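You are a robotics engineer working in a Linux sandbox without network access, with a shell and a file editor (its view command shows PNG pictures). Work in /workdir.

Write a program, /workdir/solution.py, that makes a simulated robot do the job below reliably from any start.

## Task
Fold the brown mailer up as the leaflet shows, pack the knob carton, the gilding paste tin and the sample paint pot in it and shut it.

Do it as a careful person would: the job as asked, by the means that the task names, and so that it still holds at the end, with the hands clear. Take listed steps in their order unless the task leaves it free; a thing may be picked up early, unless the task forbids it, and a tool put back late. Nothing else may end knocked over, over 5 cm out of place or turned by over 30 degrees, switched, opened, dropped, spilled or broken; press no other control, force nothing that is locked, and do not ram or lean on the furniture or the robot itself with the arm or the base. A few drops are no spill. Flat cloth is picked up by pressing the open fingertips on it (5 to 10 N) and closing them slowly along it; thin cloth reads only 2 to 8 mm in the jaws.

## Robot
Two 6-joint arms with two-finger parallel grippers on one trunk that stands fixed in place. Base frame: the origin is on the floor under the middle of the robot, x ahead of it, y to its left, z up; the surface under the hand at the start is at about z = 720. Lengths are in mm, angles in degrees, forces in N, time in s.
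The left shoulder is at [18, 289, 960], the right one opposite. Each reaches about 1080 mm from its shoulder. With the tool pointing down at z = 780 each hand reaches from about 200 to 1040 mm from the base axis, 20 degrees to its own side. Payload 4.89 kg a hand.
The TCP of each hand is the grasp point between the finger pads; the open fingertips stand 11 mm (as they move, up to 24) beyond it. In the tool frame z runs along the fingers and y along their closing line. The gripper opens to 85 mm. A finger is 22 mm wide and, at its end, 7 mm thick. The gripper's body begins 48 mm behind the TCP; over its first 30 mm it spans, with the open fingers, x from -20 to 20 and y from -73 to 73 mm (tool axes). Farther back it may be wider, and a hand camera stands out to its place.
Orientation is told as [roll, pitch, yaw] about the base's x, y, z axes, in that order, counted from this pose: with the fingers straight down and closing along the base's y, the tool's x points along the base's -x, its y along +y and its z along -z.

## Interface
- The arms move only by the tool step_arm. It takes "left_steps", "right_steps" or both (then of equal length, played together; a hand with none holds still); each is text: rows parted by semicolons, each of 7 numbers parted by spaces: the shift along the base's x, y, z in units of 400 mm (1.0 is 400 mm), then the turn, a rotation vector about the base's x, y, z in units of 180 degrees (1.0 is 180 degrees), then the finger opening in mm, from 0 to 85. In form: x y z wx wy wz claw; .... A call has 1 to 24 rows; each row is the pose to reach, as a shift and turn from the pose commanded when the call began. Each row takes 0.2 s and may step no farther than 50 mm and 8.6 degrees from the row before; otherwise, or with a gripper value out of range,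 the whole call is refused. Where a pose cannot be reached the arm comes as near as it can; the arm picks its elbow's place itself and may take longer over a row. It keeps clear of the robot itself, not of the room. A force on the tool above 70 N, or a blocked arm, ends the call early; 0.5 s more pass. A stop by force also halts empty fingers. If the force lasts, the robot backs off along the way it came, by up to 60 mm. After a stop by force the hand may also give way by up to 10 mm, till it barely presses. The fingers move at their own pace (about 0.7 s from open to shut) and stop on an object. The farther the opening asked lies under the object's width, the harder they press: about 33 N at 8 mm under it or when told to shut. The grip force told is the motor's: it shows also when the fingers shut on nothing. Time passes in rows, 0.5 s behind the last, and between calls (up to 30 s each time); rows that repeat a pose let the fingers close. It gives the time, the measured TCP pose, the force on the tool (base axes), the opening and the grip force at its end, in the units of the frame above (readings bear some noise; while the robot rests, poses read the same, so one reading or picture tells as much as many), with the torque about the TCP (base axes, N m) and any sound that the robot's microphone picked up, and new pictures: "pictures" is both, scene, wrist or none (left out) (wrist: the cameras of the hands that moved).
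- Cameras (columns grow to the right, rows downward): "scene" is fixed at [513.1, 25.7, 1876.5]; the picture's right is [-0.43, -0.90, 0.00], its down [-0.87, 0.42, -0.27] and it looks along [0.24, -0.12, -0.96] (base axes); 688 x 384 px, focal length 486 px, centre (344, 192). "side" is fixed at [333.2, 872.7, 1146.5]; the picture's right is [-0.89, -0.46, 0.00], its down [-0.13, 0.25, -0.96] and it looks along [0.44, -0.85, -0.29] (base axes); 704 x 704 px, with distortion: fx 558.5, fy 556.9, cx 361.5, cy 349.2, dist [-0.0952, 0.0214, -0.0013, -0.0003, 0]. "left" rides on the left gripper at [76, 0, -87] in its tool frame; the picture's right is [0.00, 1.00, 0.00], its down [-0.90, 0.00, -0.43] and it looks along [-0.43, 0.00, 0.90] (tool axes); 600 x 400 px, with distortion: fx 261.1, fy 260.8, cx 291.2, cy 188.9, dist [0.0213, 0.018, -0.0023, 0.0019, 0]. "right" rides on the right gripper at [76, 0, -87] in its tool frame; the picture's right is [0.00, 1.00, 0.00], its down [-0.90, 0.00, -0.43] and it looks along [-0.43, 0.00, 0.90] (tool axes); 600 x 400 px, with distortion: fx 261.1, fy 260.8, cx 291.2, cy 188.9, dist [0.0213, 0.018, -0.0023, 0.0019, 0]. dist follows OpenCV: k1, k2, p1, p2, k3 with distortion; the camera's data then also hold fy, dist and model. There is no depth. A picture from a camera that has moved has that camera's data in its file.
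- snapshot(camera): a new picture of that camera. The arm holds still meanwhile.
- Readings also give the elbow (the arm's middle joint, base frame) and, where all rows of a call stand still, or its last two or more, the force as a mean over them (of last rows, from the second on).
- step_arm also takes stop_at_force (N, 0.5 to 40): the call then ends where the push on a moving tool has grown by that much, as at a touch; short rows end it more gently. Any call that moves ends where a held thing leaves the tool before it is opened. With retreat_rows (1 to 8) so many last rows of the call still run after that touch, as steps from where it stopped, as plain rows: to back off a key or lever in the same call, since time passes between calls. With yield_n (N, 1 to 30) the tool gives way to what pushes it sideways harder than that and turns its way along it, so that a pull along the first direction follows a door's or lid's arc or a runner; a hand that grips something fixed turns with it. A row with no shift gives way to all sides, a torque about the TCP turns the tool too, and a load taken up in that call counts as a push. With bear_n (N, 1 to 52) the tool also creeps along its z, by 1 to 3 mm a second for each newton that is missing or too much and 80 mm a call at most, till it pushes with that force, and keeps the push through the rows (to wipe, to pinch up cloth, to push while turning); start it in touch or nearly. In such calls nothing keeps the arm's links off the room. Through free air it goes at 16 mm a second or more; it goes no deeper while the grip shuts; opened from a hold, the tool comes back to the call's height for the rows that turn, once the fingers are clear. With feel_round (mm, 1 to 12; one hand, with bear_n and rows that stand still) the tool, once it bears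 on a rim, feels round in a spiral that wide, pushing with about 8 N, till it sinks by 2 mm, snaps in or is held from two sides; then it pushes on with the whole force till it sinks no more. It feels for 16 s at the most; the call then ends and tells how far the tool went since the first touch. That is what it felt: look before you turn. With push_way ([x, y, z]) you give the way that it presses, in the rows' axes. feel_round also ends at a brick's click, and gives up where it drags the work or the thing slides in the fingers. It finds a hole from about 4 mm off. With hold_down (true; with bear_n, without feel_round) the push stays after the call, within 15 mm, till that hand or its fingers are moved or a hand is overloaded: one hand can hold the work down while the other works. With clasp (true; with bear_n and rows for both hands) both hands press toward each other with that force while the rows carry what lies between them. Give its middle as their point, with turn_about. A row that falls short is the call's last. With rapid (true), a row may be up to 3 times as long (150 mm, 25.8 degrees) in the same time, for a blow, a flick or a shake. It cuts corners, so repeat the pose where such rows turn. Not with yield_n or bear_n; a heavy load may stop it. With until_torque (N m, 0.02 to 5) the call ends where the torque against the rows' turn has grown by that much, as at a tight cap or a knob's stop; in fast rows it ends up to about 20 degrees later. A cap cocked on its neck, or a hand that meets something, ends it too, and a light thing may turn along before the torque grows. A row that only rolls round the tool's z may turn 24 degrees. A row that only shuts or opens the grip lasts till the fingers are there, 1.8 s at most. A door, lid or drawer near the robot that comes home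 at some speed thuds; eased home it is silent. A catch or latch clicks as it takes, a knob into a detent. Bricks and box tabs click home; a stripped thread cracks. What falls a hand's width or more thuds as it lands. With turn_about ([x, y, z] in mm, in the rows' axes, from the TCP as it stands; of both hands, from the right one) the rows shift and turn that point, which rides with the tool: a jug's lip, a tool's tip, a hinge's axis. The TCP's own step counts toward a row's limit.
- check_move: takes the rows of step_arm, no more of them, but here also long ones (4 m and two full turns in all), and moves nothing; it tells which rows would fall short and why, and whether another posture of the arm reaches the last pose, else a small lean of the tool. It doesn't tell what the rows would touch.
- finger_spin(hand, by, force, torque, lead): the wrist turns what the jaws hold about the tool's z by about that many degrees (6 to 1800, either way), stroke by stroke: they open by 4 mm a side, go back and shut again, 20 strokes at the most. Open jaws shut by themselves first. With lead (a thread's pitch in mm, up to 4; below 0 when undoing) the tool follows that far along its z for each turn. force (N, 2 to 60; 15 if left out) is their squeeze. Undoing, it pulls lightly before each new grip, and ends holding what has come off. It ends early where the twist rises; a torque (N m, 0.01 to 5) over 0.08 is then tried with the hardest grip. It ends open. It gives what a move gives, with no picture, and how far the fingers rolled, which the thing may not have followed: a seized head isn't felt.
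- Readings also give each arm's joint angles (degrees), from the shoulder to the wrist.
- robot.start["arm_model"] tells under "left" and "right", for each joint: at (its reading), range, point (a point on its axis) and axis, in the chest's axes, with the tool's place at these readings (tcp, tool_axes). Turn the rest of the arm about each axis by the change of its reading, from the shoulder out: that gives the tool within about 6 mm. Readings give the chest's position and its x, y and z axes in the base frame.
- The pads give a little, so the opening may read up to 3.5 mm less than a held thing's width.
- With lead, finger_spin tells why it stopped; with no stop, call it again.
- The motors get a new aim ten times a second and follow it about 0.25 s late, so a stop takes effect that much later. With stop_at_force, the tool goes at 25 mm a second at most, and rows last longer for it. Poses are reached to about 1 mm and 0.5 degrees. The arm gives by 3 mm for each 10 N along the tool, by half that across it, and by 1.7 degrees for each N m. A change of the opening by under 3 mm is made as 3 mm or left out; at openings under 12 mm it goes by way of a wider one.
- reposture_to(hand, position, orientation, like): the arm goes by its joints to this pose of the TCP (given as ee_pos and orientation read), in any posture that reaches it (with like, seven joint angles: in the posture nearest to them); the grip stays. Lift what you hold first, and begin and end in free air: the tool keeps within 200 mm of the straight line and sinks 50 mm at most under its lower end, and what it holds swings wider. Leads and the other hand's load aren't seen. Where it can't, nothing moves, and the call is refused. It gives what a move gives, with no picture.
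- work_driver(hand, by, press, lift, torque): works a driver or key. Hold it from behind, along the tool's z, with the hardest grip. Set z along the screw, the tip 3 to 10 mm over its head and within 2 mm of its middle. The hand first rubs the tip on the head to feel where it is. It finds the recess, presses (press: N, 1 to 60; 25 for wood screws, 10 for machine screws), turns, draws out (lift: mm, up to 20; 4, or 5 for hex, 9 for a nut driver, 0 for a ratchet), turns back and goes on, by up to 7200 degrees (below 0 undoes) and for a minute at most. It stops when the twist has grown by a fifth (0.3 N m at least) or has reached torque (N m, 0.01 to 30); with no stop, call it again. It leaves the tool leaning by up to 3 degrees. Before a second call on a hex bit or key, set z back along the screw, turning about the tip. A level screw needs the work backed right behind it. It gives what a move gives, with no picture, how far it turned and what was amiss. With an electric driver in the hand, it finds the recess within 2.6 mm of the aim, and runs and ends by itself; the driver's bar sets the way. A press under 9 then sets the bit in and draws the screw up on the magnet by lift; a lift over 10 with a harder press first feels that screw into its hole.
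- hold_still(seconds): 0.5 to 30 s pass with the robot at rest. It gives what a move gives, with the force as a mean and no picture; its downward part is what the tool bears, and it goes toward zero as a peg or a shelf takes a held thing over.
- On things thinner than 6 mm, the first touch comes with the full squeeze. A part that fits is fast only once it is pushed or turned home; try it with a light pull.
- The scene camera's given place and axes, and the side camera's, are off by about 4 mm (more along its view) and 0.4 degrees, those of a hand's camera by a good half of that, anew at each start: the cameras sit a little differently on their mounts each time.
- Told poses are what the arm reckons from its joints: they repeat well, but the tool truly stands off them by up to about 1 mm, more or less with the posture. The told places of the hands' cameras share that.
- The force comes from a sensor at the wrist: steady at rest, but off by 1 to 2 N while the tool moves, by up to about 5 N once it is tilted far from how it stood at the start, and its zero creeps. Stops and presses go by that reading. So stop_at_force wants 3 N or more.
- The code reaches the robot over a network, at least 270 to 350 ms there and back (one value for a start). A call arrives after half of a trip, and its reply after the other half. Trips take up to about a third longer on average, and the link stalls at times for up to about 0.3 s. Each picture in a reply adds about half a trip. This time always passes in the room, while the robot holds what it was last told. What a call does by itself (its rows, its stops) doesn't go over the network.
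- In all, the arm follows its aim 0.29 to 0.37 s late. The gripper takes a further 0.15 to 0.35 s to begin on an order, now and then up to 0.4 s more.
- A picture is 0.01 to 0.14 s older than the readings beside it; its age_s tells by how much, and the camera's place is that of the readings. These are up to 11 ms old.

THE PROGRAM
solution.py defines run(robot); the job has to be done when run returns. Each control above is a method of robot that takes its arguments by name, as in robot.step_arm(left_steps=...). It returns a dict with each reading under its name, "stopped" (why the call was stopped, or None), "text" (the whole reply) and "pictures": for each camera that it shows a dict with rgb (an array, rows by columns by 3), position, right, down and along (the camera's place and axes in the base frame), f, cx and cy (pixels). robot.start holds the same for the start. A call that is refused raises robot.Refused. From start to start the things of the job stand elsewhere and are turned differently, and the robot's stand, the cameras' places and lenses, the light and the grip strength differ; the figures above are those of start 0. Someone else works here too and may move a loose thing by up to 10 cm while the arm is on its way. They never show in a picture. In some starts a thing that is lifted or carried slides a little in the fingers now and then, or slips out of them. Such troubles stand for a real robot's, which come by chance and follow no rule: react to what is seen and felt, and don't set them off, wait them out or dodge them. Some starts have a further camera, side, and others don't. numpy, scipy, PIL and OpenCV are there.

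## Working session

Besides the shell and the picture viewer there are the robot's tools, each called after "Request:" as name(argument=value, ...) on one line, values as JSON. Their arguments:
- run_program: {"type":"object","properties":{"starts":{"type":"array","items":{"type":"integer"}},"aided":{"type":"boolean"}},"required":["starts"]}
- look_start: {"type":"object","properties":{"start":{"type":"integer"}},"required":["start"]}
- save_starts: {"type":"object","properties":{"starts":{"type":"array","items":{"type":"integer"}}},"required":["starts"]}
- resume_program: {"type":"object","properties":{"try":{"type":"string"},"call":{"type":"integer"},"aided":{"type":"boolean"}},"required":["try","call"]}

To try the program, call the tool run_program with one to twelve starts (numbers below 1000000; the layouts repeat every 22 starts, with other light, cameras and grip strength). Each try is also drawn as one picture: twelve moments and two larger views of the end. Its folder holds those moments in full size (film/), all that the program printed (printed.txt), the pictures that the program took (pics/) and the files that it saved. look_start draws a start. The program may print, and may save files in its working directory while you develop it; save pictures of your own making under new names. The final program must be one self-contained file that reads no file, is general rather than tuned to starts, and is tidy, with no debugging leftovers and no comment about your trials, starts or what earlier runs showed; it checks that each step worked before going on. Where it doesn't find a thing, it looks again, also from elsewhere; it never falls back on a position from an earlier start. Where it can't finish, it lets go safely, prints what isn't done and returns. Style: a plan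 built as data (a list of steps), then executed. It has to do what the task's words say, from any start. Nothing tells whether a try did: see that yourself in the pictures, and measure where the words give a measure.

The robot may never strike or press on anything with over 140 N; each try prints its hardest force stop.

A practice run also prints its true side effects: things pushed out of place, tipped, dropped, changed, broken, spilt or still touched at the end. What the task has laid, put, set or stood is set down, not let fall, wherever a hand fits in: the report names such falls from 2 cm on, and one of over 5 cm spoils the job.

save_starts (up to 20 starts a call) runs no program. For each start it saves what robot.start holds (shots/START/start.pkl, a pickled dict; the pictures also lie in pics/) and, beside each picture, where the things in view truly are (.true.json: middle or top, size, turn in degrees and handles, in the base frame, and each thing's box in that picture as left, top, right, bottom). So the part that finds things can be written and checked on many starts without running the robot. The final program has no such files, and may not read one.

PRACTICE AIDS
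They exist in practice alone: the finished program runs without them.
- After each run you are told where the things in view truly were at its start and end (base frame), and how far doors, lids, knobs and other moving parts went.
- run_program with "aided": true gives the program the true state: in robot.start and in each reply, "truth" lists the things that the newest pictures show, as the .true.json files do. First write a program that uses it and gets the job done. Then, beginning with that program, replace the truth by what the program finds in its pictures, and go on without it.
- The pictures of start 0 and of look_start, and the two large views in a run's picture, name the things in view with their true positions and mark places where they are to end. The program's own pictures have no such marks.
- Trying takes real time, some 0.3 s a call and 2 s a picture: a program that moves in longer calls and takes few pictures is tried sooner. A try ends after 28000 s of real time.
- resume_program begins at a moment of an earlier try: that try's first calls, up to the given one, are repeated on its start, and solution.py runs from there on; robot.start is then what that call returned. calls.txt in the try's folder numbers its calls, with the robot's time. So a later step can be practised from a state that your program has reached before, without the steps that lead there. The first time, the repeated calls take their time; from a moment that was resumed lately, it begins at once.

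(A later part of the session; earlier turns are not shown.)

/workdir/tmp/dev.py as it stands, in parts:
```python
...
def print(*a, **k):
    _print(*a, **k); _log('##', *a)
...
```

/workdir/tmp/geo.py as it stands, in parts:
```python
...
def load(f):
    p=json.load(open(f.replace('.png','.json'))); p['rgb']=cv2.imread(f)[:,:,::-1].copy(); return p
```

```bash
cd /workdir && cat src/c_arms.py src/d_job.py
```

```text
# ---------------------------------------------------------------- moving the hands

Pose = namedtuple("Pose", "position axes opening", defaults=(None, None, None))
STAY = Pose()
FINGERS_DOWN = np.diag([-1.0, 1.0, -1.0])
REACH = 23.5  # from the TCP to the shut fingertips


def reach(opening):
    return np.interp(opening, [0, 15, 30, 45, 60, 70, 85], [REACH, 23.8, 23.1, 21.4, 18.6, 16.1, 11])


def tilted(azimuth, angle, camera):
    """Tool axes: fingers down, the camera on the given side, the wrist then leant to azimuth."""
    x = heading(camera)
    return turn(heading(azimuth + 90), angle) @ np.column_stack([x, np.cross(-UP, x), -UP])


def upright(camera=-90):
    return tilted(0, 0, camera)


def pitched(angle):
    """The turn that leans the wrist towards the front of the mailer."""
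    return turn((1, 0, 0), angle)


def aim(point, axes, opening=None, tip=(0, 0, REACH)):
    """The pose that puts a point of the tool, usually the shut fingertips, on the given point."""
    return Pose(np.asarray(point, float) - axes @ tip, axes, opening)


def shifted(pose, shift):
    return pose._replace(position=pose.position + shift)


def lean_and_spin(side, axes):
    """An orientation as a lean and a spin about the vertical that stays in the wrist's range."""
    lean = np.cross(-UP, axes[:, 2])
    lean *= np.arctan2(np.linalg.norm(lean), -axes[2, 2]) / (np.linalg.norm(lean) + 1e-12)
    spun = cv2.Rodrigues(-lean)[0] @ axes @ FINGERS_DOWN
    spin = np.degrees(np.arctan2(spun[1, 0], spun[0, 0]))
    return np.r_[np.degrees(lean[:2]), wrap(spin - 35 * side) + 35 * side]


def orientation(lean_x, lean_y, spin):
    lean = cv2.Rodrigues(np.radians([lean_x, lean_y, 0.0]))[0]
    return lean @ turn(UP, spin) @ FINGERS_DOWN


class Arms:
    """The two hands. Poses and forces are told in `frame`, a Mailer; speeds in mm a row."""

    def __init__(self, robot, frame):
        self.robot, self.frame, self.reply = robot, frame, robot.start
        self.aims = {side: self.measured(side, min(self.width(side), 85)) for side in HAND}
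        self.pushes = {}
        self.clicks = 0

    def reading(self, side, name):
        return np.array(self.reply[f"{HAND[side]}_{name}"], float)

    def measured(self, side, opening):
        axes = Rotation.from_euler("xyz", self.reading(side, "orientation"), degrees=True)
        return Pose(self.reading(side, "ee_pos"), axes.as_matrix() @ FINGERS_DOWN, opening)

    def width(self, side):
        return float(self.reading(side, "gripper_width"))

    def force(self, side):
        return self.reading(side, "contact_force") @ self.frame.axes

    def local(self, pose):
        return Pose(self.frame.local(pose.position), self.frame.axes.T @ pose.axes, pose.opening)

    def pose(self, side):
        return self.local(self.aims[side])

    def lag(self, side):
        return np.linalg.norm(self.reading(side, "ee_pos") - self.aims[side].position)

    def take_stock(self, side):
        """Count further moves from where the hand really is."""
        self.aims[side] = self.measured(side, self.aims[side].opening)

    def rows(self, side, path, speed):
        position, axes, opening = self.aims[side]
        start, rows = np.r_[position, lean_and_spin(side, axes)], []
        for pose in path:
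            end = start.copy()
            if pose.position is not None:
                end[:3] = self.frame.point(*pose.position)
            if pose.axes is not None:
                end[3:] = lean_and_spin(side, self.frame.axes @ pose.axes)
            if pose.opening is not None:
                opening = pose.opening
            way = end - start
            angle = np.linalg.norm(way[3:5]) + abs(way[5])
            count = int(np.ceil(max(np.linalg.norm(way[:3]) / speed, angle / 8.4, 1) - 1e-6))
            rows += [Pose(row[:3], orientation(*row[3:]), opening)
                     for row in np.linspace(start, end, count + 1)[1:]]
            start = end
        return rows

    def as_text(self, side, rows):
        position, axes, _ = self.aims[side]
        numbers = [[*(row.position - position) / 400,
                    *Rotation.from_matrix(row.axes @ axes.T).as_rotvec() / np.pi, row.opening]
                   for row in rows]
        return "; ".join(" ".join(f"{number:.5f}" for number in row) for row in numbers)

    def move(self, paths, speed=40, carrying=False, **options):
        """Lead each hand through its poses. Tells whether a touch that was asked for ended it."""
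        rows = {side: self.rows(side, path, speed) for side, path in paths.items()}
        count = max(map(len, rows.values()))
        for first in range(0, count, 24):
            part = {side: (own + own[-1:] * count)[first:min(first + 24, count)]
                    for side, own in rows.items()}
            steps = {f"{HAND[side]}_steps": self.as_text(side, part[side]) for side in part}
            self.reply = self.robot.step_arm(**steps, **options)
            self.clicks += "click" in str(self.reply.get("heard"))
            self.aims.update({side: own[-1] for side, own in part.items()})
            stopped = self.reply["stopped"]
            short = "bear_n" not in options and max(map(self.lag, part)) > 30
            if stopped or short or "bear_n" in options:
                for side in part:
                    self.take_stock(side)
            if stopped and "held thing left" in stopped:
                require(not carrying, "the load slipped out of the fingers")
                done = first + int(re.search(r"\d+", stopped + "1")[0])
                rest = {side: list(map(self.local, own[done:] or own[-1:]))
                        for side, own in rows.items()}
                return self.move(rest, speed, **options)
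            if stopped or short:
                require(stopped, "a hand fell short of its way")
                require("stop_at_force" in options, f"a hand was stopped: {stopped}")
                return True
        return False

    def travel(self, paths, speed=40):
        """Move to poses in free air, and make up for what earlier pushes have left over."""
        self.move(paths, speed)
        ends = {side: self.pose(side) for side in paths}
        astray = {side: [ends[side]] for side in paths if self.lag(side) > 2}
        for side in paths:
            if self.lag(side) > 0.9:
                self.take_stock(side)
        if astray:
            self.move(astray, speed)

    def ease(self, side):
        """Stop pressing, so that the hand does not leap forward once it is free."""
        here = self.measured(side, self.aims[side].opening)
        self.move({side: [self.local(here), STAY]}, 10)

    def touch(self, side, pose, force=3):
        return self.move({side: [pose]}, 3, stop_at_force=force)

    def grip(self, side, opening):
        self.move({side: [Pose(opening=opening)]})
        return self.width(side)

    def bear(self, side, force, way=-UP):
        """Push on what the hand touches, and keep the push while the other hand works."""
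        self.pushes[side] = unit(way)
        self.move({side: [STAY] * 5}, bear_n=force, hold_down=True,
                  push_way=[float(part) for part in self.frame.axes @ unit(way)])

    def hold_down(self, side, u, v, axes, force, brace=(0, 0), height=70, thickness=CARD):
        """Pin something to the table. The push slants to make up for the give of the arm."""
        spot = np.array([u, v, thickness])
        clearance = 7 + 11 * np.hypot(*axes[:2, 2])
        self.travel({side: [aim(spot - axes[:, 2] * height, axes, 0),
                            aim(spot + clearance * UP, axes)]})
        require(self.touch(side, aim((u, v, -3), axes), 4), "nothing under the holding hand")
        self.bear(side, force, np.array([0.02 + 0.1 * side, -0.26, -1]) + (*brace, 0))

    def back_off(self, side, distance=70):
        """End a push, if there is one, and draw the hand back along its fingers."""
        position, axes, _ = self.pose(side)
        position = position - 20 * self.pushes.pop(side, np.zeros(3))
        self.move({side: [Pose(position), Pose(position - distance * axes[:, 2])]}, 20)
        self.take_stock(side)

    def view(self, camera, reply=None):
        """What a camera shows now, or showed in an earlier reply."""
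        reply = reply or self.robot.snapshot(camera=camera)
        return View(reply["pictures"][camera], self.reply.get(f"{camera}_gripper_width"))


# ---------------------------------------------------------------- keeping track

STATION = Mailer(540, 0, -90)  # where both hands work well on the mailer
FROM_ABOVE = [Pose(place, upright(), 0) for place in ((0, -20, 250), (70, -50, 290), (-70, -50, 290))]
GOOD_FIT, FAIR_FIT = 0.75, 0.6
Fit = namedtuple("Fit", "share mailer")


def parked(side):
    return Pose(np.array([side * 260, -40, 170]), upright(), 0)


class Job:
    """The arms, and what is known of the mailer and of the right hand's camera."""

    def __init__(self, robot):
        self.arms = Arms(robot, STATION)
        self.mailer = STATION
        self.mount = np.zeros(6)

    def park(self, *sides):
        """Take the hands up, out to their sides and round the lid to the front."""
        paths = {}
        for side in sides or HAND:
            u, v, z = self.arms.pose(side).position
            paths[side] = [Pose((u, v, max(z, 160))), Pose((side * 260, v, max(z, 160)), upright()),
                           parked(side)]
        self.arms.travel(paths)

    def view_from(self, pose):
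        self.arms.travel({RIGHT: [pose]})
        view = self.arms.view("right")
        view.remount(self.mount)
        return view

    def explain(self, view, mailer, expected):
        """The state of the mailer that fits the view best, and how well it does."""
        trials = [search_folds(view, start, expected)
                  for start in (mailer.changed(folds=expected), mailer)]
        mailer = max(trials, key=view.agreement)
        loose = [name for name, angle in mailer.folds.items()
                 if angle > 8 or name in expected or (name == "lid" and angle != 0)]
        mailer, _, share = fit_mailer([view], mailer, loose)
        return Fit(share, mailer)

    def look(self, expected=None, lookouts=FROM_ABOVE):
        """Measure the mailer afresh; the expected creases may stand at any angle."""
        expected = expected or {}
        self.park()
        folded = {name: angle for name, angle in self.mailer.folds.items() if angle > 8}
        fits = []
        for lookout in lookouts:
            view = self.view_from(lookout)
            fits.append(self.explain(view, self.mailer, expected))
            if fits[-1].share < GOOD_FIT:
                moved = search_place([view], self.mailer.changed(folds=expected), range(-40, 41, 4))
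                moved = moved.changed(folds=self.mailer.folds)
                fits += [self.explain(view, moved, names) for names in (expected, folded | expected)]
            best = max(fits, key=lambda fit: fit.share)
            if best.share >= GOOD_FIT:
                break
        self.arms.travel({RIGHT: [parked(RIGHT)]})
        require(best.share >= FAIR_FIT, "the mailer cannot be made out")
        self.mailer = self.arms.frame = best.mailer
        return view
```

```bash
cd /workdir && for f in $(grep -l "slipped" runs/*/printed.txt); do echo "$f: $(grep -B1 -A3 slipped $f | head -6 | tr '\n' '|' | cut -c1-230)"; done; ls runs/080_start136/pics | head -60 | tr '\n' ' '; cat tmp/off.py
```

```text
runs/052_start0/printed.txt: raise the left flap|  setback: the edge slipped off the fingers|  not folded far enough: left outer wall|raise the left flap|  setback: the edge slipped off the fingers|  not folded far enough: left outer wall|
runs/052_start14/printed.txt: raise the left flap|  setback: the edge slipped off the fingers|  not folded far enough: left outer wall|raise the left flap|  setback: the edge slipped off the fingers|  not folded far enough: left outer wall|
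runs/052_start3/printed.txt: fold the front wall up|  setback: the edge slipped off the fingers|  not folded far enough: front wall|fold the front wall up|  setback: the edge slipped off the fingers|  not folded far enough: front wall|
runs/052_start7/printed.txt: raise the left flap|  setback: the edge slipped off the fingers|  not folded far enough: left outer wall|raise the left flap|  setback: the edge slipped off the fingers|  not folded far enough: left outer wall|
runs/053_start3/printed.txt: roll the left wall in|  setback: the fingers slipped off the ears|  check failed: not folded far enough: back wall|roll the left wall in|  setback: a hand was stopped: stopped in row 4 (right hand): the force on the tool passed it
runs/053_start5/printed.txt: roll the left wall in|  setback: the fingers slipped off the ears|  check failed: not folded far enough: left outer wall, left wall top, left inner wall, front wall, back wall|roll the left wall in|  check failed: not folded far e
runs/058_start101/printed.txt: roll the left wall in|  setback: the fingers slipped off the ears|  check failed: not folded far enough: left outer wall, front wall, back wall|roll the left wall in|  setback: the fingers slipped off the ears|  check failed: not 
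runs/058_start112/printed.txt: roll the left wall in|  setback: the fingers slipped off the ears|  check failed: not folded far enough: left outer wall, front wall, back wall|Giving up (4 tries did not do it). Not done: roll the left wall in; roll the right wal
runs/058_start113/printed.txt: roll the left wall in|  setback: the fingers slipped off the ears|  check failed: not folded far enough: left outer wall, front wall, back wall|roll the left wall in|  setback: the tabs have not clicked in|
runs/058_start117/printed.txt: roll the left wall in|  setback: the fingers slipped off the ears|  check failed: the mailer cannot be made out|roll the left wall in|  setback: the fingers slipped off the ears|  check failed: the mailer cannot be made out|
runs/061_start114/printed.txt: roll the left wall in|  setback: the fingers slipped off the ears|  check failed: not folded far enough: left outer wall, front wall, back wall|roll the left wall in|  setback: the fingers slipped off the ears|  check failed: not 
runs/063_start115/printed.txt: pack the sample paint pot|  setback: the load slipped out of the fingers|  check failed: the sample paint pot is not in the tray|pack the sample paint pot|  setback: the load slipped out of the fingers|  check failed: the sample p
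runs/063_start117/printed.txt: roll the left wall in|  setback: the fingers slipped off the ears|  check failed: not folded far enough: left outer wall, front wall, back wall|Giving up (2 tries did not do it). Not done: roll the left wall in; roll the right wal
runs/069_start124/printed.txt: pack the knob carton|  setback: the load slipped out of the fingers|  check failed: the knob carton is not in the tray|pack the knob carton|pack the gilding paste tin|pack the sample paint pot|
runs/069_start130/printed.txt: pack the gilding paste tin|  setback: the load slipped out of the fingers|  check failed: the gilding paste tin is not in the tray|pack the gilding paste tin|  setback: the gilding paste tin is not to be seen|
runs/080_start136/printed.txt: pack the gilding paste tin|  setback: the load slipped out of the fingers|  check failed: the gilding paste tin is not in the tray|pack the gilding paste tin|  setback: the gilding paste tin is not to be seen|
000_left.json 000_left.png 000_right.json 000_right.png 000_scene.json 000_scene.png 000_side.json 000_side.png 004_right.json 004_right.png 013_right.json 013_right.png 025_right.json 025_right.png 034_right.json 034_right.png 036_right.json 036_right.png 039_right.json 039_right.png 041_right.json 041_right.png 065_right.json 065_right.png 084_right.json 084_right.png 098_right.json 098_right.png 115_right.json 115_right.png 132_right.json 132_right.png 153_right.json 153_right.png 173_right.json 173_right.png 206_right.json 206_right.png 232_right.json 232_right.png 235_right.json 235_right.png 238_right.json 238_right.png 251_right.json 251_right.png 254_right.json 254_right.png 256_right.json 256_right.png 258_right.json 258_right.png 270_right.json 270_right.png 274_right.json 274_right.png 278_right.json 278_right.png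 282_right.json 282_right.png import sys,glob,json,pickle,numpy as np,cv2,time
G={}; exec(''.join(open(f).read() for f in sorted(glob.glob('/workdir/src/[a-p]_*.py'))),G); globals().update(G)
np.set_printoptions(suppress=True,precision=2)
def load(f,op=0,mount=None):
    P=json.load(open(f+'.json')); P['rgb']=cv2.imread(f+'.png')[...,::-1]; v=View(P,op)
    if mount is not None: v.remount(np.array(mount))
    return v
def state(d,n):
    o,yaw,folds,mount=pickle.load(open('/workdir/runs/%s/state_%03d.pkl'%(d,n),'rb')); return Mailer(o[0],o[1],yaw,folds),mount
def fake_look(view,mailer,expected):
    job=Job.__new__(Job); job.mailer=mailer
    class A:
        def travel(s,*a): pass
    job.arms=A(); job.park=lambda:None; job.view_from=lambda p:view; sh=[]
    ex=job.explain
    def e(*a):
        r=ex(*a); sh.append(round(r[0],2)); return r
    job.explain=e
    try: job.look(expected,[0])
    except Setback as s: sh.append('fail')
    return job.mailer,sh
def fs(m): return ' '.join('%s=%.0f'%(''.join(w[0] for w in n.split()),a) for n,a in m.folds.items() if abs(a)>1.5)
def draw(v,m):
    im=cv2.resize(np.ascontiguousarray(v.rgb[...,::-1]).astype(np.uint8),None,fx=2,fy=2)
    i,f,a,n=v.edges(m,2)
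    for p in v.outline(m)[0]: cv2.circle(im,tuple(int(x*2+0.5) for x in p),1,(0,0,255),-1)
    for p in f: cv2.circle(im,tuple(int(x*2+0.5) for x in p),1,(0,255,0),-1)
    return im
```

```bash
cd /workdir && cat src/a_model.py; cat tmp/dev.py; cat tmp/res.py; cat tmp/build.sh
```

```text
"""Fold the brown mailer as its leaflet shows, pack the three goods in it and shut it.

Lengths are in mm, angles in degrees, forces in N. Most places are told in the mailer's own
frame: u runs across it (to the robot's right once it lies square), v towards the lid, z up
from the table. A side is -1 (left) or +1 (right).
"""
import re
from collections import namedtuple
from functools import partial

import cv2
import numpy as np
from scipy.ndimage import map_coordinates, uniform_filter1d
from scipy.spatial.transform import Rotation

TABLE = 720.0
UP = np.array([0.0, 0.0, 1.0])
LEFT, RIGHT = -1, 1
HAND = {LEFT: "left", RIGHT: "right"}


class Setback(Exception):
    """A step did not go as it should."""


def require(condition, complaint):
    if not condition:
        raise Setback(complaint)


# ---------------------------------------------------------------- geometry

def sind(angle):
    return np.sin(np.radians(angle))


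def cosd(angle):
    return np.cos(np.radians(angle))


def unit(vector):
    return np.asarray(vector, float) / np.linalg.norm(vector)


def heading(azimuth):
    return np.array([cosd(azimuth), sind(azimuth), 0.0])


def wrap(angle, period=360):
    return (angle + period / 2) % period - period / 2


def turn(axis, angle):
    return cv2.Rodrigues(unit(axis) * np.radians(angle))[0]


# ---------------------------------------------------------------- the mailer

CARD = 3.0
Panel = namedtuple("Panel", "parent hinge azimuth outline")


def mirrored(outline):
    return [(-u, v) for u, v in reversed(outline)]


def symmetric(outline):
    return outline + mirrored(outline)


def cut_blank():
    """The panels of the flat blank: each with a point on its crease and the way it points."""
    panels = {
        "base": Panel(None, (0, 0), 0, symmetric([(93.3, -56.5), (93.3, 56.5)])),
        "front wall": Panel("base", (0, -56.5), -90, symmetric([(90, -114), (90, -56.5)])),
        "back wall": Panel("base", (0, 56.5), 90, symmetric([(90, 56.5), (90, 114.7)])),
        "lid": Panel("back wall", (0, 114.7), 90, symmetric([(81.7, 114.7), (81.7, 224.4)])),
        "tuck": Panel("lid", (0, 224.4), 90,
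                      symmetric([(76.5, 224.4), (76.5, 260), (72, 270.6), (61.5, 275)])),
    }
    ear = [(90, 59.5), (139, 59.5), (141, 61.5), (141, 97.5), (117, 110.5), (90, 112)]
    right_half = [
        ("front ear", "front wall", 90, [(u, -v) for u, v in reversed(ear)]),
        ("back ear", "back wall", 90, ear),
        ("outer wall", "base", 93.3, [(93.3, -58), (151.3, -58), (151.3, 58), (93.3, 58)]),
        ("wall top", "outer wall", 151.3, [(151.3, -54), (158, -54), (158, 54), (151.3, 54)]),
        ("inner wall", "wall top", 158, [(158, -54), (213.5, -51), (213.5, 51), (158, 54)]),
        ("wing", "lid", 81.7, [(81.7, 116), (100, 123), (115, 138), (127, 158), (130, 170),
                               (130, 199), (88, 214), (81.7, 220)]),
    ]
    for side, hand in HAND.items():
        for name, parent, crease, outline in right_half:
            panels[f"{hand} {name}"] = Panel(
                parent if parent in panels else f"{hand} {parent}", (side * crease, 0),
                90 - 90 * side, outline if side > 0 else mirrored(outline))
    return panels


def rim_points(outline, spacing=5.0):
    """Points along an anticlockwise outline, each with the outward direction there."""
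    points, normals = [], []
    for start, end in zip(outline, outline[1:] + outline[:1]):
        edge = np.subtract(end, start)
        count = max(1, round(np.linalg.norm(edge) / spacing))
        points += [start + edge * (k + 0.5) / count for k in range(count)]
        normals += [unit([edge[1], -edge[0]])] * count
    return np.array(points), np.array(normals)


PANELS = cut_blank()
RIMS = {name: rim_points(panel.outline) for name, panel in PANELS.items()}


class Mailer:
    """Where the mailer lies, and how far each crease is folded."""

    def __init__(self, x, y, yaw, folds=None):
        self.origin = np.array([x, y, TABLE])
        self.yaw = wrap(yaw)
        self.axes = turn(UP, yaw)
        self.folds = dict.fromkeys(list(PANELS)[1:], 0.0) | (folds or {})

    def changed(self, shift=(0, 0), spin=0, folds=None):
        return Mailer(*(self.origin[:2] + shift), self.yaw + spin, self.folds | (folds or {}))

    def point(self, u, v, z=0):
        return self.origin + self.axes @ (u, v, z)

    def local(self, point):
        return (point - self.origin) @ self.axes

    def placements(self):
        """For each panel, the rotation and shift that take its flat middle plane to the room."""
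        placed = {"base": (self.axes, self.origin + UP * CARD / 2)}
        for name, angle in self.folds.items():
            panel = PANELS[name]
            axes, shift = placed[panel.parent]
            fold = turn(heading(panel.azimuth - 90), angle)
            hinge = np.array([*panel.hinge, 0])
            placed[name] = (axes @ fold, shift + axes @ (hinge - fold @ hinge))
        return placed

    def faces(self):
        """The corners of each panel, on both of its faces."""
        return [np.vstack([np.array(PANELS[name].outline) @ axes[:, :2].T + shift + axes[:, 2] * z
                           for z in (-CARD / 2, CARD / 2)])
                for name, (axes, shift) in self.placements().items()]

    def rims(self):
        """Rim points of all panels, with the outward direction and the panel's normal."""
        parts = [(RIMS[name][0] @ axes[:, :2].T + shift, RIMS[name][1] @ axes[:, :2].T,
                  np.tile(axes[:, 2], (len(RIMS[name][0]), 1)))
                 for name, (axes, shift) in self.placements().items()]
        return [np.vstack(part) for part in zip(*parts)]



# ======== development hooks ========
import time as _time, pickle as _pickle
_T0 = _time.time(); np.set_printoptions(suppress=True)
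def _log(*a):
    with open('log.txt', 'a') as f: _print(*a, file=f)
_print = print
def print(*a, **k):
    _print(*a, **k); _log('##', *a)
def _abbr(n): return ''.join(w[0] for w in n.split())
_PIV={'back wall':(0,56.5),'front wall':(0,-56.5),'left outer wall':(-93.3,0),'right outer wall':(93.3,0),'brown mailer':(0,0)}
def _truth(reply): return {t['name'].replace('brown mailer ', ''): t for t in reply.get('truth') or []}
def _true_frame(T):
    A=np.array([_PIV[n] for n in _PIV if n in T]); B=np.array([T[n].get('pivot',T[n]['centre'])[:2] for n in _PIV if n in T])
    if len(A)==0: return None
    a=A-A.mean(0); q=B-B.mean(0)
    yaw=np.degrees(np.arctan2((a[:,0]*q[:,1]-a[:,1]*q[:,0]).sum(),(a*q).sum()))
    if len(A)<3:
        if 'brown mailer' not in T: return None
        yaw=T['brown mailer']['yaw']
    c=B.mean(0)-turn(UP,yaw)[:2,:2]@A.mean(0)
    return Mailer(*c,yaw,{('tuck' if n=='tuck flap' else n.replace('lid wing','wing')):t['now'] for n,t in T.items() if 'now' in t})
def _folds(m): return " ".join("%s=%.0f"%(_abbr(n),a) if n not in ("front wall","back wall") else "%s=%.1f"%(_abbr(n),a) for n,a in m.folds.items() if abs(a)>1.5)
def _ears(T,m):
    o=''
    for n,t in T.items():
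        if n.endswith(' ear') and t['now']>70:
            u,v,z=m.local(np.array(t['centre'])); o+=' %s%s:%.0f'%(n[0].upper(),n.split()[1][0].upper(),90-1.0*(np.degrees(np.arctan2(z-1.5,56.5-abs(v)))-47.2))
    return o
class _Spy:
    def __init__(s, robot): s.r=robot; s.start=robot.start; s.Refused=robot.Refused; s.n=0; s.shot=robot.start; s.time=0
    def snapshot(s, camera):
        s.n+=1; r=s.r.snapshot(camera=camera); _log(s.n,'snapshot',camera)
        if camera=='right': s.shot=r
        return r
    def hold_still(s, **k): s.n+=1; return s.r.hold_still(**k)
    def step_arm(s, **k):
        s.n+=1; L=s.r.step_arm(**k); F=_JOB.arms.frame; s.time=L['time']; o=[]
        for h in ('left','right'):
            if h+'_steps' in k: o.append('%s %s F%s w%.1f/%.0f'%(h[0],np.round(F.local(np.array(L[h+'_ee_pos'])),1),np.round(np.array(L[h+'_contact_force'])@F.axes),L[h+'_gripper_width'],L[h+'_grasp_force']))
        m=_true_frame(_truth(L))
        extra=[l[:170] for l in L['text'].split('\n') if l and not any(l.startswith(x) for x in('time','left_','right_','chest','left j','right j','stops so','stopped in'))]
        _log(s.n,'t%.0f/%.0f'%(L['time'],_time.time()-_T0),*o,(L['stopped'] or '').replace('the force on the tool','F').replace('stopped in ','').replace(' hand','')[:44],*extra,'' if m is None else '| %s %.1f %s'%(np.round(F.local(m.origin)[:2],1),wrap(m.yaw-F.yaw),_folds(m)+_ears(_truth(L),m)))
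        return L
def _compare(tag, job):
    e=job.mailer; m=_true_frame(_truth(job.arms.robot.shot))
    _log('   LOOK',tag,'c%d'%job.arms.robot.n,np.round(e.origin[:2],1),round(e.yaw,1),'share %.2f'%_SHARE[0],_folds(e))
    if m is not None: _log('   TRUE err',np.round(m.local(e.origin)[:2],1),round(wrap(e.yaw-m.yaw),2),_folds(m))
    _pickle.dump((e.origin,e.yaw,e.folds,job.mount),open('state_%03d.pkl'%job.arms.robot.n,'wb'))
_SHARE=[0]
_fit=fit_mailer
def fit_mailer(*a,**k):
    r=_fit(*a,**k); _SHARE[0]=r[2]; return r
_look=Job.look
def _look2(job,*a,**k):
    try: return _look(job,*a,**k)
    finally: _compare('look',job)
Job.look=_look2
_top=find_top
def find_top(view,top,floor,middle,radius,pitch):
    s=_top(view,top,floor,middle,radius,pitch); n=[g.name for g in GOODS if g.top==top]; t=_truth(_JOB.arms.robot.shot).get(n[0]) if n else None
    _log('   TOP',n,'floor',floor,'r',radius,'%.2f'%s.score,np.round(s.place),'az %.0f'%s.azimuth,'' if t is None else 'err %s true z %.0f yaw %.0f'%(np.round(s.place[:2]-t['centre'][:2]),t['centre'][2],t['yaw'])); return s
_find=find_blank
def find_blank(job):
    v=_find(job); _compare('find',job); _log('   CLOTH',cloth_on(job.mailer,v)); return v
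_init=Job.__init__
def _init2(job,robot):
    global _JOB; _JOB=job; _init(job,robot)
    if RESUME and robot.start['time']>1:
        key=min(RESUME,key=lambda t:abs(t-robot.start['time'])); robot.n,o,yaw,folds,mount=RESUME[key]; job.mailer=job.arms.frame=Mailer(o[0],o[1],yaw,folds); job.mount=np.array(mount)
        for side in HAND: job.arms.aims[side]=job.arms.aims[side]._replace(opening=0)
Job.__init__=_init2
_carry=carry_out
def carry_out(job,step):
    _log('STEP',step.title,'after call',job.arms.robot.n)
    _carry(job,step)
    if step.check is calibrate: _compare('calib',job); _log('   mount',np.round(job.mount,2))
_run=run
def run(robot):
    PLAN[:]=PLAN[FIRST:LAST] if robot.start['time']>1 or not RESUME else PLAN[:LAST0]
    spy=_Spy(robot); _run(spy); AFTER(_JOB); _print('sim %.0f real %.0f calls %d'%(spy.time,_time.time()-_T0,spy.n))
RESUME=None; FIRST=0; LAST=None; LAST0=None
def AFTER(job): pass
"""res.py FIRST LAST run_dir[:call] ...   -> dev build that resumes at PLAN[FIRST]; prints the call numbers"""
import sys,re,pickle,subprocess,glob
first,last=int(sys.argv[1]),sys.argv[2]
G={}; exec(''.join(open(f).read() for f in sorted(glob.glob('/workdir/src/[a-p]_*.py'))),G); title=G['PLAN'][first].title; R={}; extra=''
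for a in sys.argv[3:]:
    if '=' in a or a.startswith('exec'): extra+='\n'+a; continue
    d,_,c=a.partition(':'); d=glob.glob('/workdir/runs/'+d)[0]
    c=int(c) if c else int(re.search(r'STEP %s after call (\d+)'%re.escape(title),open(d+'/log.txt').read())[1])
    f=max(x for x in glob.glob(d+'/state_*.pkl') if int(x[-7:-4])<=c)
    o,yaw,folds,mount=pickle.load(open(f,'rb')); t=float([l for l in open(d+'/calls.txt') if l.split()[0]==str(c)][0].split()[1])
    R[t]=(c,[round(float(x),2) for x in o],round(float(yaw),2),{k:round(float(v),1) for k,v in folds.items()},[round(float(x),3) for x in mount]); print(d.split('/')[-1],'call',c,'t',t,f[-13:])
subprocess.run(['/workdir/tmp/build.sh','dev','FIRST=%d; LAST=%s; RESUME=%r%s'%(first,last,R,extra)])
#!/bin/bash
# build.sh            -> clean program;  build.sh dev "extra python" -> with hooks
cd /workdir; cat src/[a-p]_*.py > solution.py
if [ "$1" = dev ]; then cat tmp/dev.py >> solution.py; echo "$2" >> solution.py; fi
python3 -m pyflakes solution.py 2>/dev/null; python3 -c "import ast;ast.parse(open('solution.py').read())"; wc -l solution.py
```

```bash
cd /workdir && for d in 063_start115 069_start124 069_start130; do echo == $d; grep -n -B3 -A1 "setback: the load slipped" runs/$d/log.txt | cut -c1-260 | head -14; done; sed -n 215,220p runs/080_start136/calls.txt; ls runs/080_start136
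```

```text
== 063_start115
294-219 t592/906 r [503.3 301.3  46.1] F[1. 0. 0.] w60.8/0  | [-0.6  0.7] 0.2 fw=89 lfe=90 lbe=90 low=90 lwt=90 liw=90 LF:89 LB:88
295-220 t594/908 r [503.3 301.4  46.1] F[1. 0. 1.] w39.0/17  | [-0.6  0.7] 0.2 fw=89 lfe=90 lbe=90 low=90 lwt=90 liw=90 LF:89 LB:88
296-221 t597/912 r [365.4 167.8  56.5] F[ 0. -0.  0.] w35.2/0 row 10 (right): the held thing left the tool | [-0.6  0.7] 0.2 fw=89 lfe=90 lbe=90 low=90 lwt=90 liw=90 LF:89 LB:88
297:##   setback: the load slipped out of the fingers
298-222 t599/913 l [-259.7  -39.6  239.4] F[-0. -0. -0.] w0.0/34  | [-0.6  0.3] -0.2 lfe=90 lbe=90 low=90 lwt=90 liw=90 rbe=90 LF:89 LB:88 RB:87
--
317-233 t622/936 r [410.6 231.2  36.6] F[1. 0. 0.] w60.2/0  | [-0.6  0.8] 0.2 fw=89 lfe=90 lbe=90 low=90 lwt=90 liw=90 LF:89 LB:88
318-234 t625/939 r [409.5 231.   38.3] F[-0.  1.  4.] w43.2/30  | [-0.6  0.8] 0.2 fw=89 lfe=90 lbe=90 low=90 lwt=90 liw=90 LF:89 LB:88
319-235 t628/941 r [328.1 144.1  56.5] F[ 1. -0.  0.] w35.8/0 row 8 (right): the held thing left the tool; | [-0.6  0.6] 0.0 lfe=90 lbe=90 low=90 lwt=90 liw=90 rbe=90 row=90 rwt=93 LF:89 LB:88 RB:88
320:##   setback: the load slipped out of the fingers
321-236 t630/943 l [-260.3  -40.4  239.9] F[-0. -0. -0.] w0.0/34  | [-0.6  0.6] 0.0 lfe=90 lbe=90 low=90 lwt=90 liw=90 rbe=90 row=90 rwt=93 RB:88 LF:89 LB:88
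== 069_start124
244-187 t496/706 r [480.3 253.9  42.3] F[-1. -1.  0.] w54.0/0  | [-0.1  0.9] -0.1 fw=90 lfe=90 lbe=90 low=90 lwt=90 liw=89 LF:90 LB:90
245-188 t499/709 r [480.4 253.9  42.4] F[-1. -1.  1.] w33.5/11  | [-0.1  0.9] -0.1 fw=90 lfe=90 lbe=90 low=90 lwt=90 liw=89 LF:90 LB:90
246-189 t502/713 r [318.7 109.1  80.4] F[ 0. -1.  0.] w29.2/0 row 12 (right): the held thing left the tool | [-0.2  0.6] -0.3 lfe=90 lbe=90 low=90 lwt=90 liw=89 rbe=90 row=90 rwt=92 LF:90 LB:90 RB:89
247:##   setback: the load slipped out of the fingers
248-190 t503/714 l [-261.7  -38.2  170.3] F[0. 0. 1.] w0.0/21  | [-0.2  0.6] -0.3 lfe=90 lbe=90 low=90 lwt=90 liw=89 rbe=90 row=90 rwt=92 LF:90 LB:90 RB:89
--
322-237 t609/838 r [478.4  85.2  45.9] F[-1. -0.  1.] w60.8/0  | [-0.5  0.8] -0.4 fw=90 bw=91 lfe=90 lbe=90 low=90 lwt=90 liw=89 LF:90 LB:89
323-238 t610/840 r [478.4  85.2  46. ] F[-1. -1.  1.] w39.6/18  | [-0.5  0.8] -0.4 fw=90 bw=91 lfe=90 lbe=90 low=90 lwt=90 liw=89 LF:90 LB:89
324-239 t614/844 r [260.9   7.1  56.8] F[-1. -0.  0.] w34.9/0 row 12 (right): the held thing left the tool | [-0.4  0.9] -0.0 lfe=90 low=90 lwt=90 liw=89 rfe=90 rbe=90 row=90 rwt=92 riw=87 RB:90 RF:89 LF:90
325:##   setback: the load slipped out of the fingers
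326-240 t615/845 l [-260.1  -40.   170.2] F[-1.  0.  1.] w0.0/20  | [-0.4  0.9] -0.0 lfe=90 low=90 lwt=90 liw=89 rfe=90 rbe=90 row=90 rwt=92 riw=87 RB:90 RF:89 LF:90
== 069_start130
275-209 t546/786 r [451.9 204.3  35.7] F[1. 2. 0.] w63.3/0  | [-0.6  0. ] 0.4 fw=90 bw=91 lfe=90 lbe=90 low=90 lwt=89 liw=90 LF:89 LB:89
276-210 t547/788 r [451.8 204.3  36. ] F[1. 2. 1.] w42.8/19  | [-0.6  0. ] 0.4 fw=90 bw=91 lfe=90 lbe=90 low=90 lwt=89 liw=90 LF:89 LB:89
277-211 t552/793 r [189.1 -13.1  46.6] F[1. 1. 0.] w39.1/0 row 16 (right): the held thing left the tool | [-0.8  0.3] 0.2 fw=90 bw=91 lwt=89 rfe=90 rbe=90 row=90 rwt=93 riw=86 RF:89 RB:90
278:##   setback: the load slipped out of the fingers
279-212 t553/794 l [-259.   -41.3  169.7] F[0. 1. 1.] w0.0/20  | [-0.8  0.3] 0.2 fw=90 bw=91 lwt=89 rfe=90 rbe=90 row=90 rwt=93 riw=86 RF:89 RB:90
215 543.5 s step_arm
216 546.1 s step_arm
217 547.9 s step_arm
218 553.2 s step_arm
219 554.7 s step_arm
220 556.0 s step_arm
calls.txt
film
film.png
pics
printed.txt
solution.py
```

```bash
cd /workdir && python3 -c "
import cv2,numpy as np,glob
fs=sorted(glob.glob('runs/080_start136/pics/*_right.png'))
sel=[f for f in fs if 250<int(f.split('/')[-1][:3])<300]
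print(sel)
ims=[cv2.putText(cv2.imread(f),f.split('/')[-1][:3],(5,20),0,0.7,(0,255,0),2) for f in sel[:12]]
while len(ims)%3: ims.append(ims[0]*0)
cv2.imwrite('tmp/v.png',np.vstack([np.hstack(ims[i:i+3]) for i in range(0,len(ims),3)]))"
```

```text
['runs/080_start136/pics/251_right.png', 'runs/080_start136/pics/254_right.png', 'runs/080_start136/pics/256_right.png', 'runs/080_start136/pics/258_right.png', 'runs/080_start136/pics/270_right.png', 'runs/080_start136/pics/274_right.png', 'runs/080_start136/pics/278_right.png', 'runs/080_start136/pics/282_right.png', 'runs/080_start136/pics/284_right.png', 'runs/080_start136/pics/286_right.png', 'runs/080_start136/pics/288_right.png', 'runs/080_start136/pics/290_right.png', 'runs/080_start136/pics/297_right.png']
```

View /workdir/tmp/v.png

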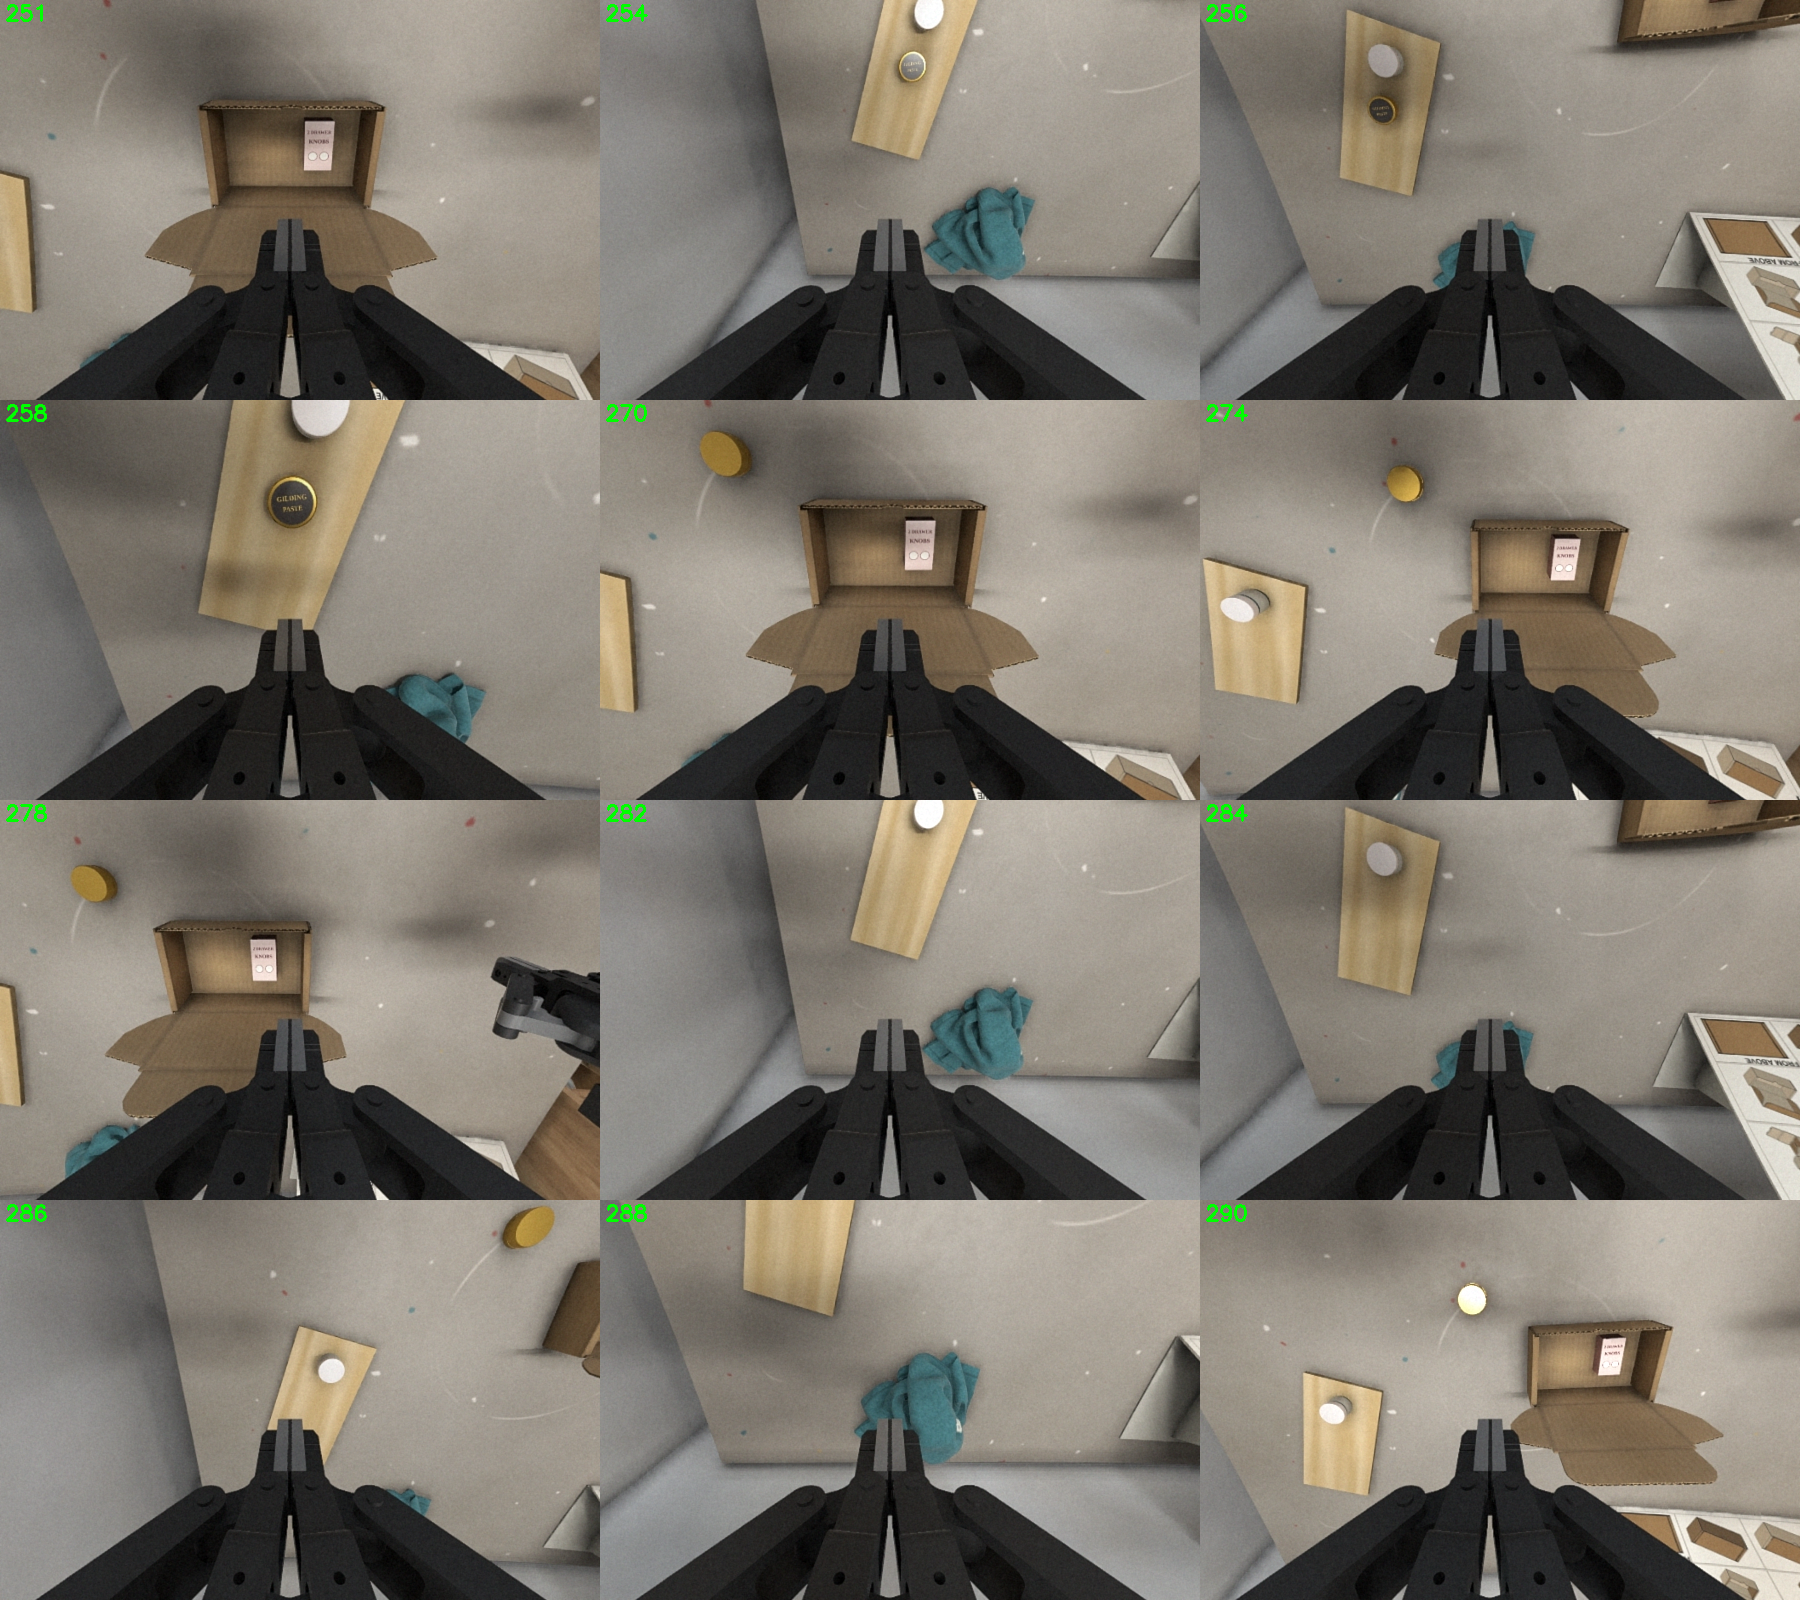

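```bash
cd /workdir && for d in 063_start115 069_start124 069_start130; do echo == $d; awk '/the load slipped/{f=1} f' runs/$d/log.txt | grep -E "TOP|##" | cut -c1-150 | head -24; done; ls runs/063_start115/pics | tail -16 | tr '\n' ' '
```

```text
== 063_start115
##   setback: the load slipped out of the fingers
   TOP ['sample paint pot'] floor 3.0 r 80 0.75 [551. -17. 723.] az 0 err [-223.  387.] true z 743 yaw -98
##   check failed: the sample paint pot is not in the tray
## pack the sample paint pot
   TOP ['sample paint pot'] floor 9.0 r 260 1.02 [ 772. -398.  729.] az 0 err [-2.  6.] true z 743 yaw -98
   TOP ['sample paint pot'] floor 9.0 r 110 1.09 [ 774. -398.  729.] az 0 err [0. 6.] true z 743 yaw -98
   TOP ['sample paint pot'] floor 0 r 10 1.07 [ 775. -398.  720.] az 0 err [1. 6.] true z 743 yaw -98
##   setback: the load slipped out of the fingers
   TOP ['sample paint pot'] floor 3.0 r 80 0.73 [514.  40. 723.] az 0 err [-228.  404.] true z 737 yaw -98
##   check failed: the sample paint pot is not in the tray
## Giving up (2 tries did not do it). Not done: pack the sample paint pot; fold the lid's wings and tuck; shut the lid.
== 069_start124
##   setback: the load slipped out of the fingers
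   TOP ['knob carton'] floor 3.0 r 80 0.52 [559.  58. 723.] az 4 err [-159.  419.] true z 734 yaw 91
##   check failed: the knob carton is not in the tray
## pack the knob carton
   TOP ['knob carton'] floor 9.0 r 290 1.09 [ 716. -364.  729.] az 0 err [-2. -3.] true z 734 yaw 91
   TOP ['gilding paste tin'] floor 9.0 r 290 1.16 [ 742. -476.  729.] az 0 err [ 2. -2.] true z 739 yaw 92
   TOP ['sample paint pot'] floor 9.0 r 290 1.16 [ 654. -478.  729.] az 0 err [-1. -2.] true z 745 yaw 92
   TOP ['knob carton'] floor 9.0 r 110 1.14 [ 716. -362.  729.] az 0 err [-2. -1.] true z 734 yaw 91
   TOP ['knob carton'] floor 0 r 10 1.17 [ 718. -362.  720.] az 2 err [ 0. -1.] true z 734 yaw 91
   TOP ['knob carton'] floor 3.0 r 80 1.18 [539.  29. 723.] az 2 err [-1. -1.] true z 737 yaw 92
## pack the gilding paste tin
   TOP ['gilding paste tin'] floor 9.0 r 290 1.17 [ 742. -476.  729.] az 0 err [ 2. -2.] true z 739 yaw 92
   TOP ['sample paint pot'] floor 9.0 r 290 1.17 [ 654. -478.  729.] az 0 err [-1. -2.] true z 745 yaw 92
   TOP ['gilding paste tin'] floor 9.0 r 110 1.18 [ 742. -476.  729.] az 0 err [ 2. -2.] true z 739 yaw 92
   TOP ['gilding paste tin'] floor 9.0 r 10 1.17 [ 741. -475.  729.] az 0 err [ 1. -1.] true z 739 yaw 92
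   TOP ['gilding paste tin'] floor 3.0 r 80 1.14 [575. -28. 723.] az 0 err [ 0. -1.] true z 733 yaw 92
## pack the sample paint pot
   TOP ['sample paint pot'] floor 9.0 r 290 1.17 [ 654. -476.  729.] az 0 err [-1.  0.] true z 745 yaw 92
   TOP ['sample paint pot'] floor 9.0 r 110 1.19 [ 656. -476.  729.] az 0 err [1. 0.] true z 745 yaw 92
   TOP ['sample paint pot'] floor 9.0 r 10 1.18 [ 655. -477.  729.] az 0 err [ 0. -1.] true z 745 yaw 92
##   setback: the load slipped out of the fingers
   TOP ['sample paint pot'] floor 3.0 r 80 0.73 [565. -27. 723.] az 0 err [-32. 314.] true z 737 yaw 85
##   check failed: the sample paint pot is not in the tray
## pack the sample paint pot
== 069_start130
##   setback: the load slipped out of the fingers
   TOP ['gilding paste tin'] floor 3.0 r 80 0.47 [484. -98. 723.] az 0 err [-76. 166.] true z 730 yaw -104
##   check failed: the gilding paste tin is not in the tray
## pack the gilding paste tin
   TOP ['gilding paste tin'] floor 9.0 r 290 0.71 [ 818. -506.  729.] az 0 err [ 258. -242.] true z 730 yaw -104
   TOP ['sample paint pot'] floor 9.0 r 290 1.17 [ 814. -506.  729.] az 0 err [-2. -2.] true z 745 yaw -113
   TOP ['gilding paste tin'] floor 9.0 r 290 0.64 [ 822. -514.  729.] az 0 err [ 262. -250.] true z 730 yaw -104
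   TOP ['sample paint pot'] floor 9.0 r 290 1.13 [ 816. -506.  729.] az 0 err [ 0. -2.] true z 745 yaw -113
   TOP ['gilding paste tin'] floor 9.0 r 290 1.14 [ 560. -268.  729.] az 0 err [ 0. -4.] true z 730 yaw -104
   TOP ['sample paint pot'] floor 9.0 r 290 0.97 [ 556. -278.  729.] az 0 err [-260.  226.] true z 745 yaw -113
   TOP ['gilding paste tin'] floor 9.0 r 110 0.68 [ 558. -266.  729.] az 0 err [-2. -2.] true z 730 yaw -104
   TOP ['gilding paste tin'] floor 0 r 10 0.77 [ 562. -266.  720.] az 0 err [ 2. -2.] true z 730 yaw -104
   TOP ['gilding paste tin'] floor 9.0 r 290 0.60 [ 816. -510.  729.] az 0 err [ 256. -246.] true z 730 yaw -104
   TOP ['sample paint pot'] floor 9.0 r 290 1.15 [ 816. -504.  729.] az 0 err [0. 0.] true z 745 yaw -113
   TOP ['gilding paste tin'] floor 9.0 r 290 1.21 [ 558. -264.  729.] az 0 err [-2.  0.] true z 730 yaw -104
   TOP ['sample paint pot'] floor 9.0 r 290 0.93 [ 550. -260.  729.] az 0 err [-266.  244.] true z 745 yaw -113
   TOP ['gilding paste tin'] floor 9.0 r 110 0.72 [ 562. -268.  729.] az 0 err [ 2. -4.] true z 730 yaw -104
   TOP ['gilding paste tin'] floor 0 r 10 0.82 [ 562. -265.  720.] az 0 err [ 2. -1.] true z 730 yaw -104
##   setback: the gilding paste tin is not to be seen
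   TOP ['gilding paste tin'] floor 3.0 r 80 0.58 [531.  47. 723.] az 0 err [-29. 311.] true z 730 yaw -104
##   check failed: the gilding paste tin is not in the tray
## pack the gilding paste tin
   TOP ['gilding paste tin'] floor 9.0 r 290 0.69 [ 818. -506.  729.] az 0 err [ 258. -242.] true z 730 yaw -104
   TOP ['sample paint pot'] floor 9.0 r 290 1.17 [ 816. -506.  729.] az 0 err [ 0. -2.] true z 745 yaw -113ls: cannot access 'runs/063_start115/pics': No such file or directory
```

```bash
cd /workdir && python3 -c "
import json,glob
f=sorted(glob.glob('shots/*/pics/*scene*.true.json'))[0]
for t in json.load(open(f)):
    if 'mailer' not in t['name']: print(t)
" ; ls tmp | tr '\n' ' '; du -sh runs; df -h /workdir | tail -1
```

```text
after_goods.py base.py build.sh c1.py cl.py dev.py dry.py dry2.py dry3.py f101.py fr.py g1.py g2.py g3.py g4.py geo.py kin.py lg.py m.png mont.py o.png off.py opt.py ov.py ov0.png ov1.png ov2.png ov2.py ov3.png ov3.py p1.py p2.py p3.py p4.py p5.py p6.py p7.py p8.py p8a.py p9.py panel.py prim.py res.py rolls.py seg.py seg.sh smoke.py solution_080.py src_058 src_063 src_066 src_067 src_069 src_077 src_080 sub.py t1.py t_tin.py uf.py v.png v071.png v1.py v2.py v2b.py v3.py x1.py 470M	runs
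/dev/vda        252G  2.0G   80G   3% /Traceback (most recent call last):
  File "<string>", line 5, in <module>
    if 'mailer' not in t['name']: print(t)
                       ~^^^^^^^^
TypeError: string indices must be integers, not 'str'
```

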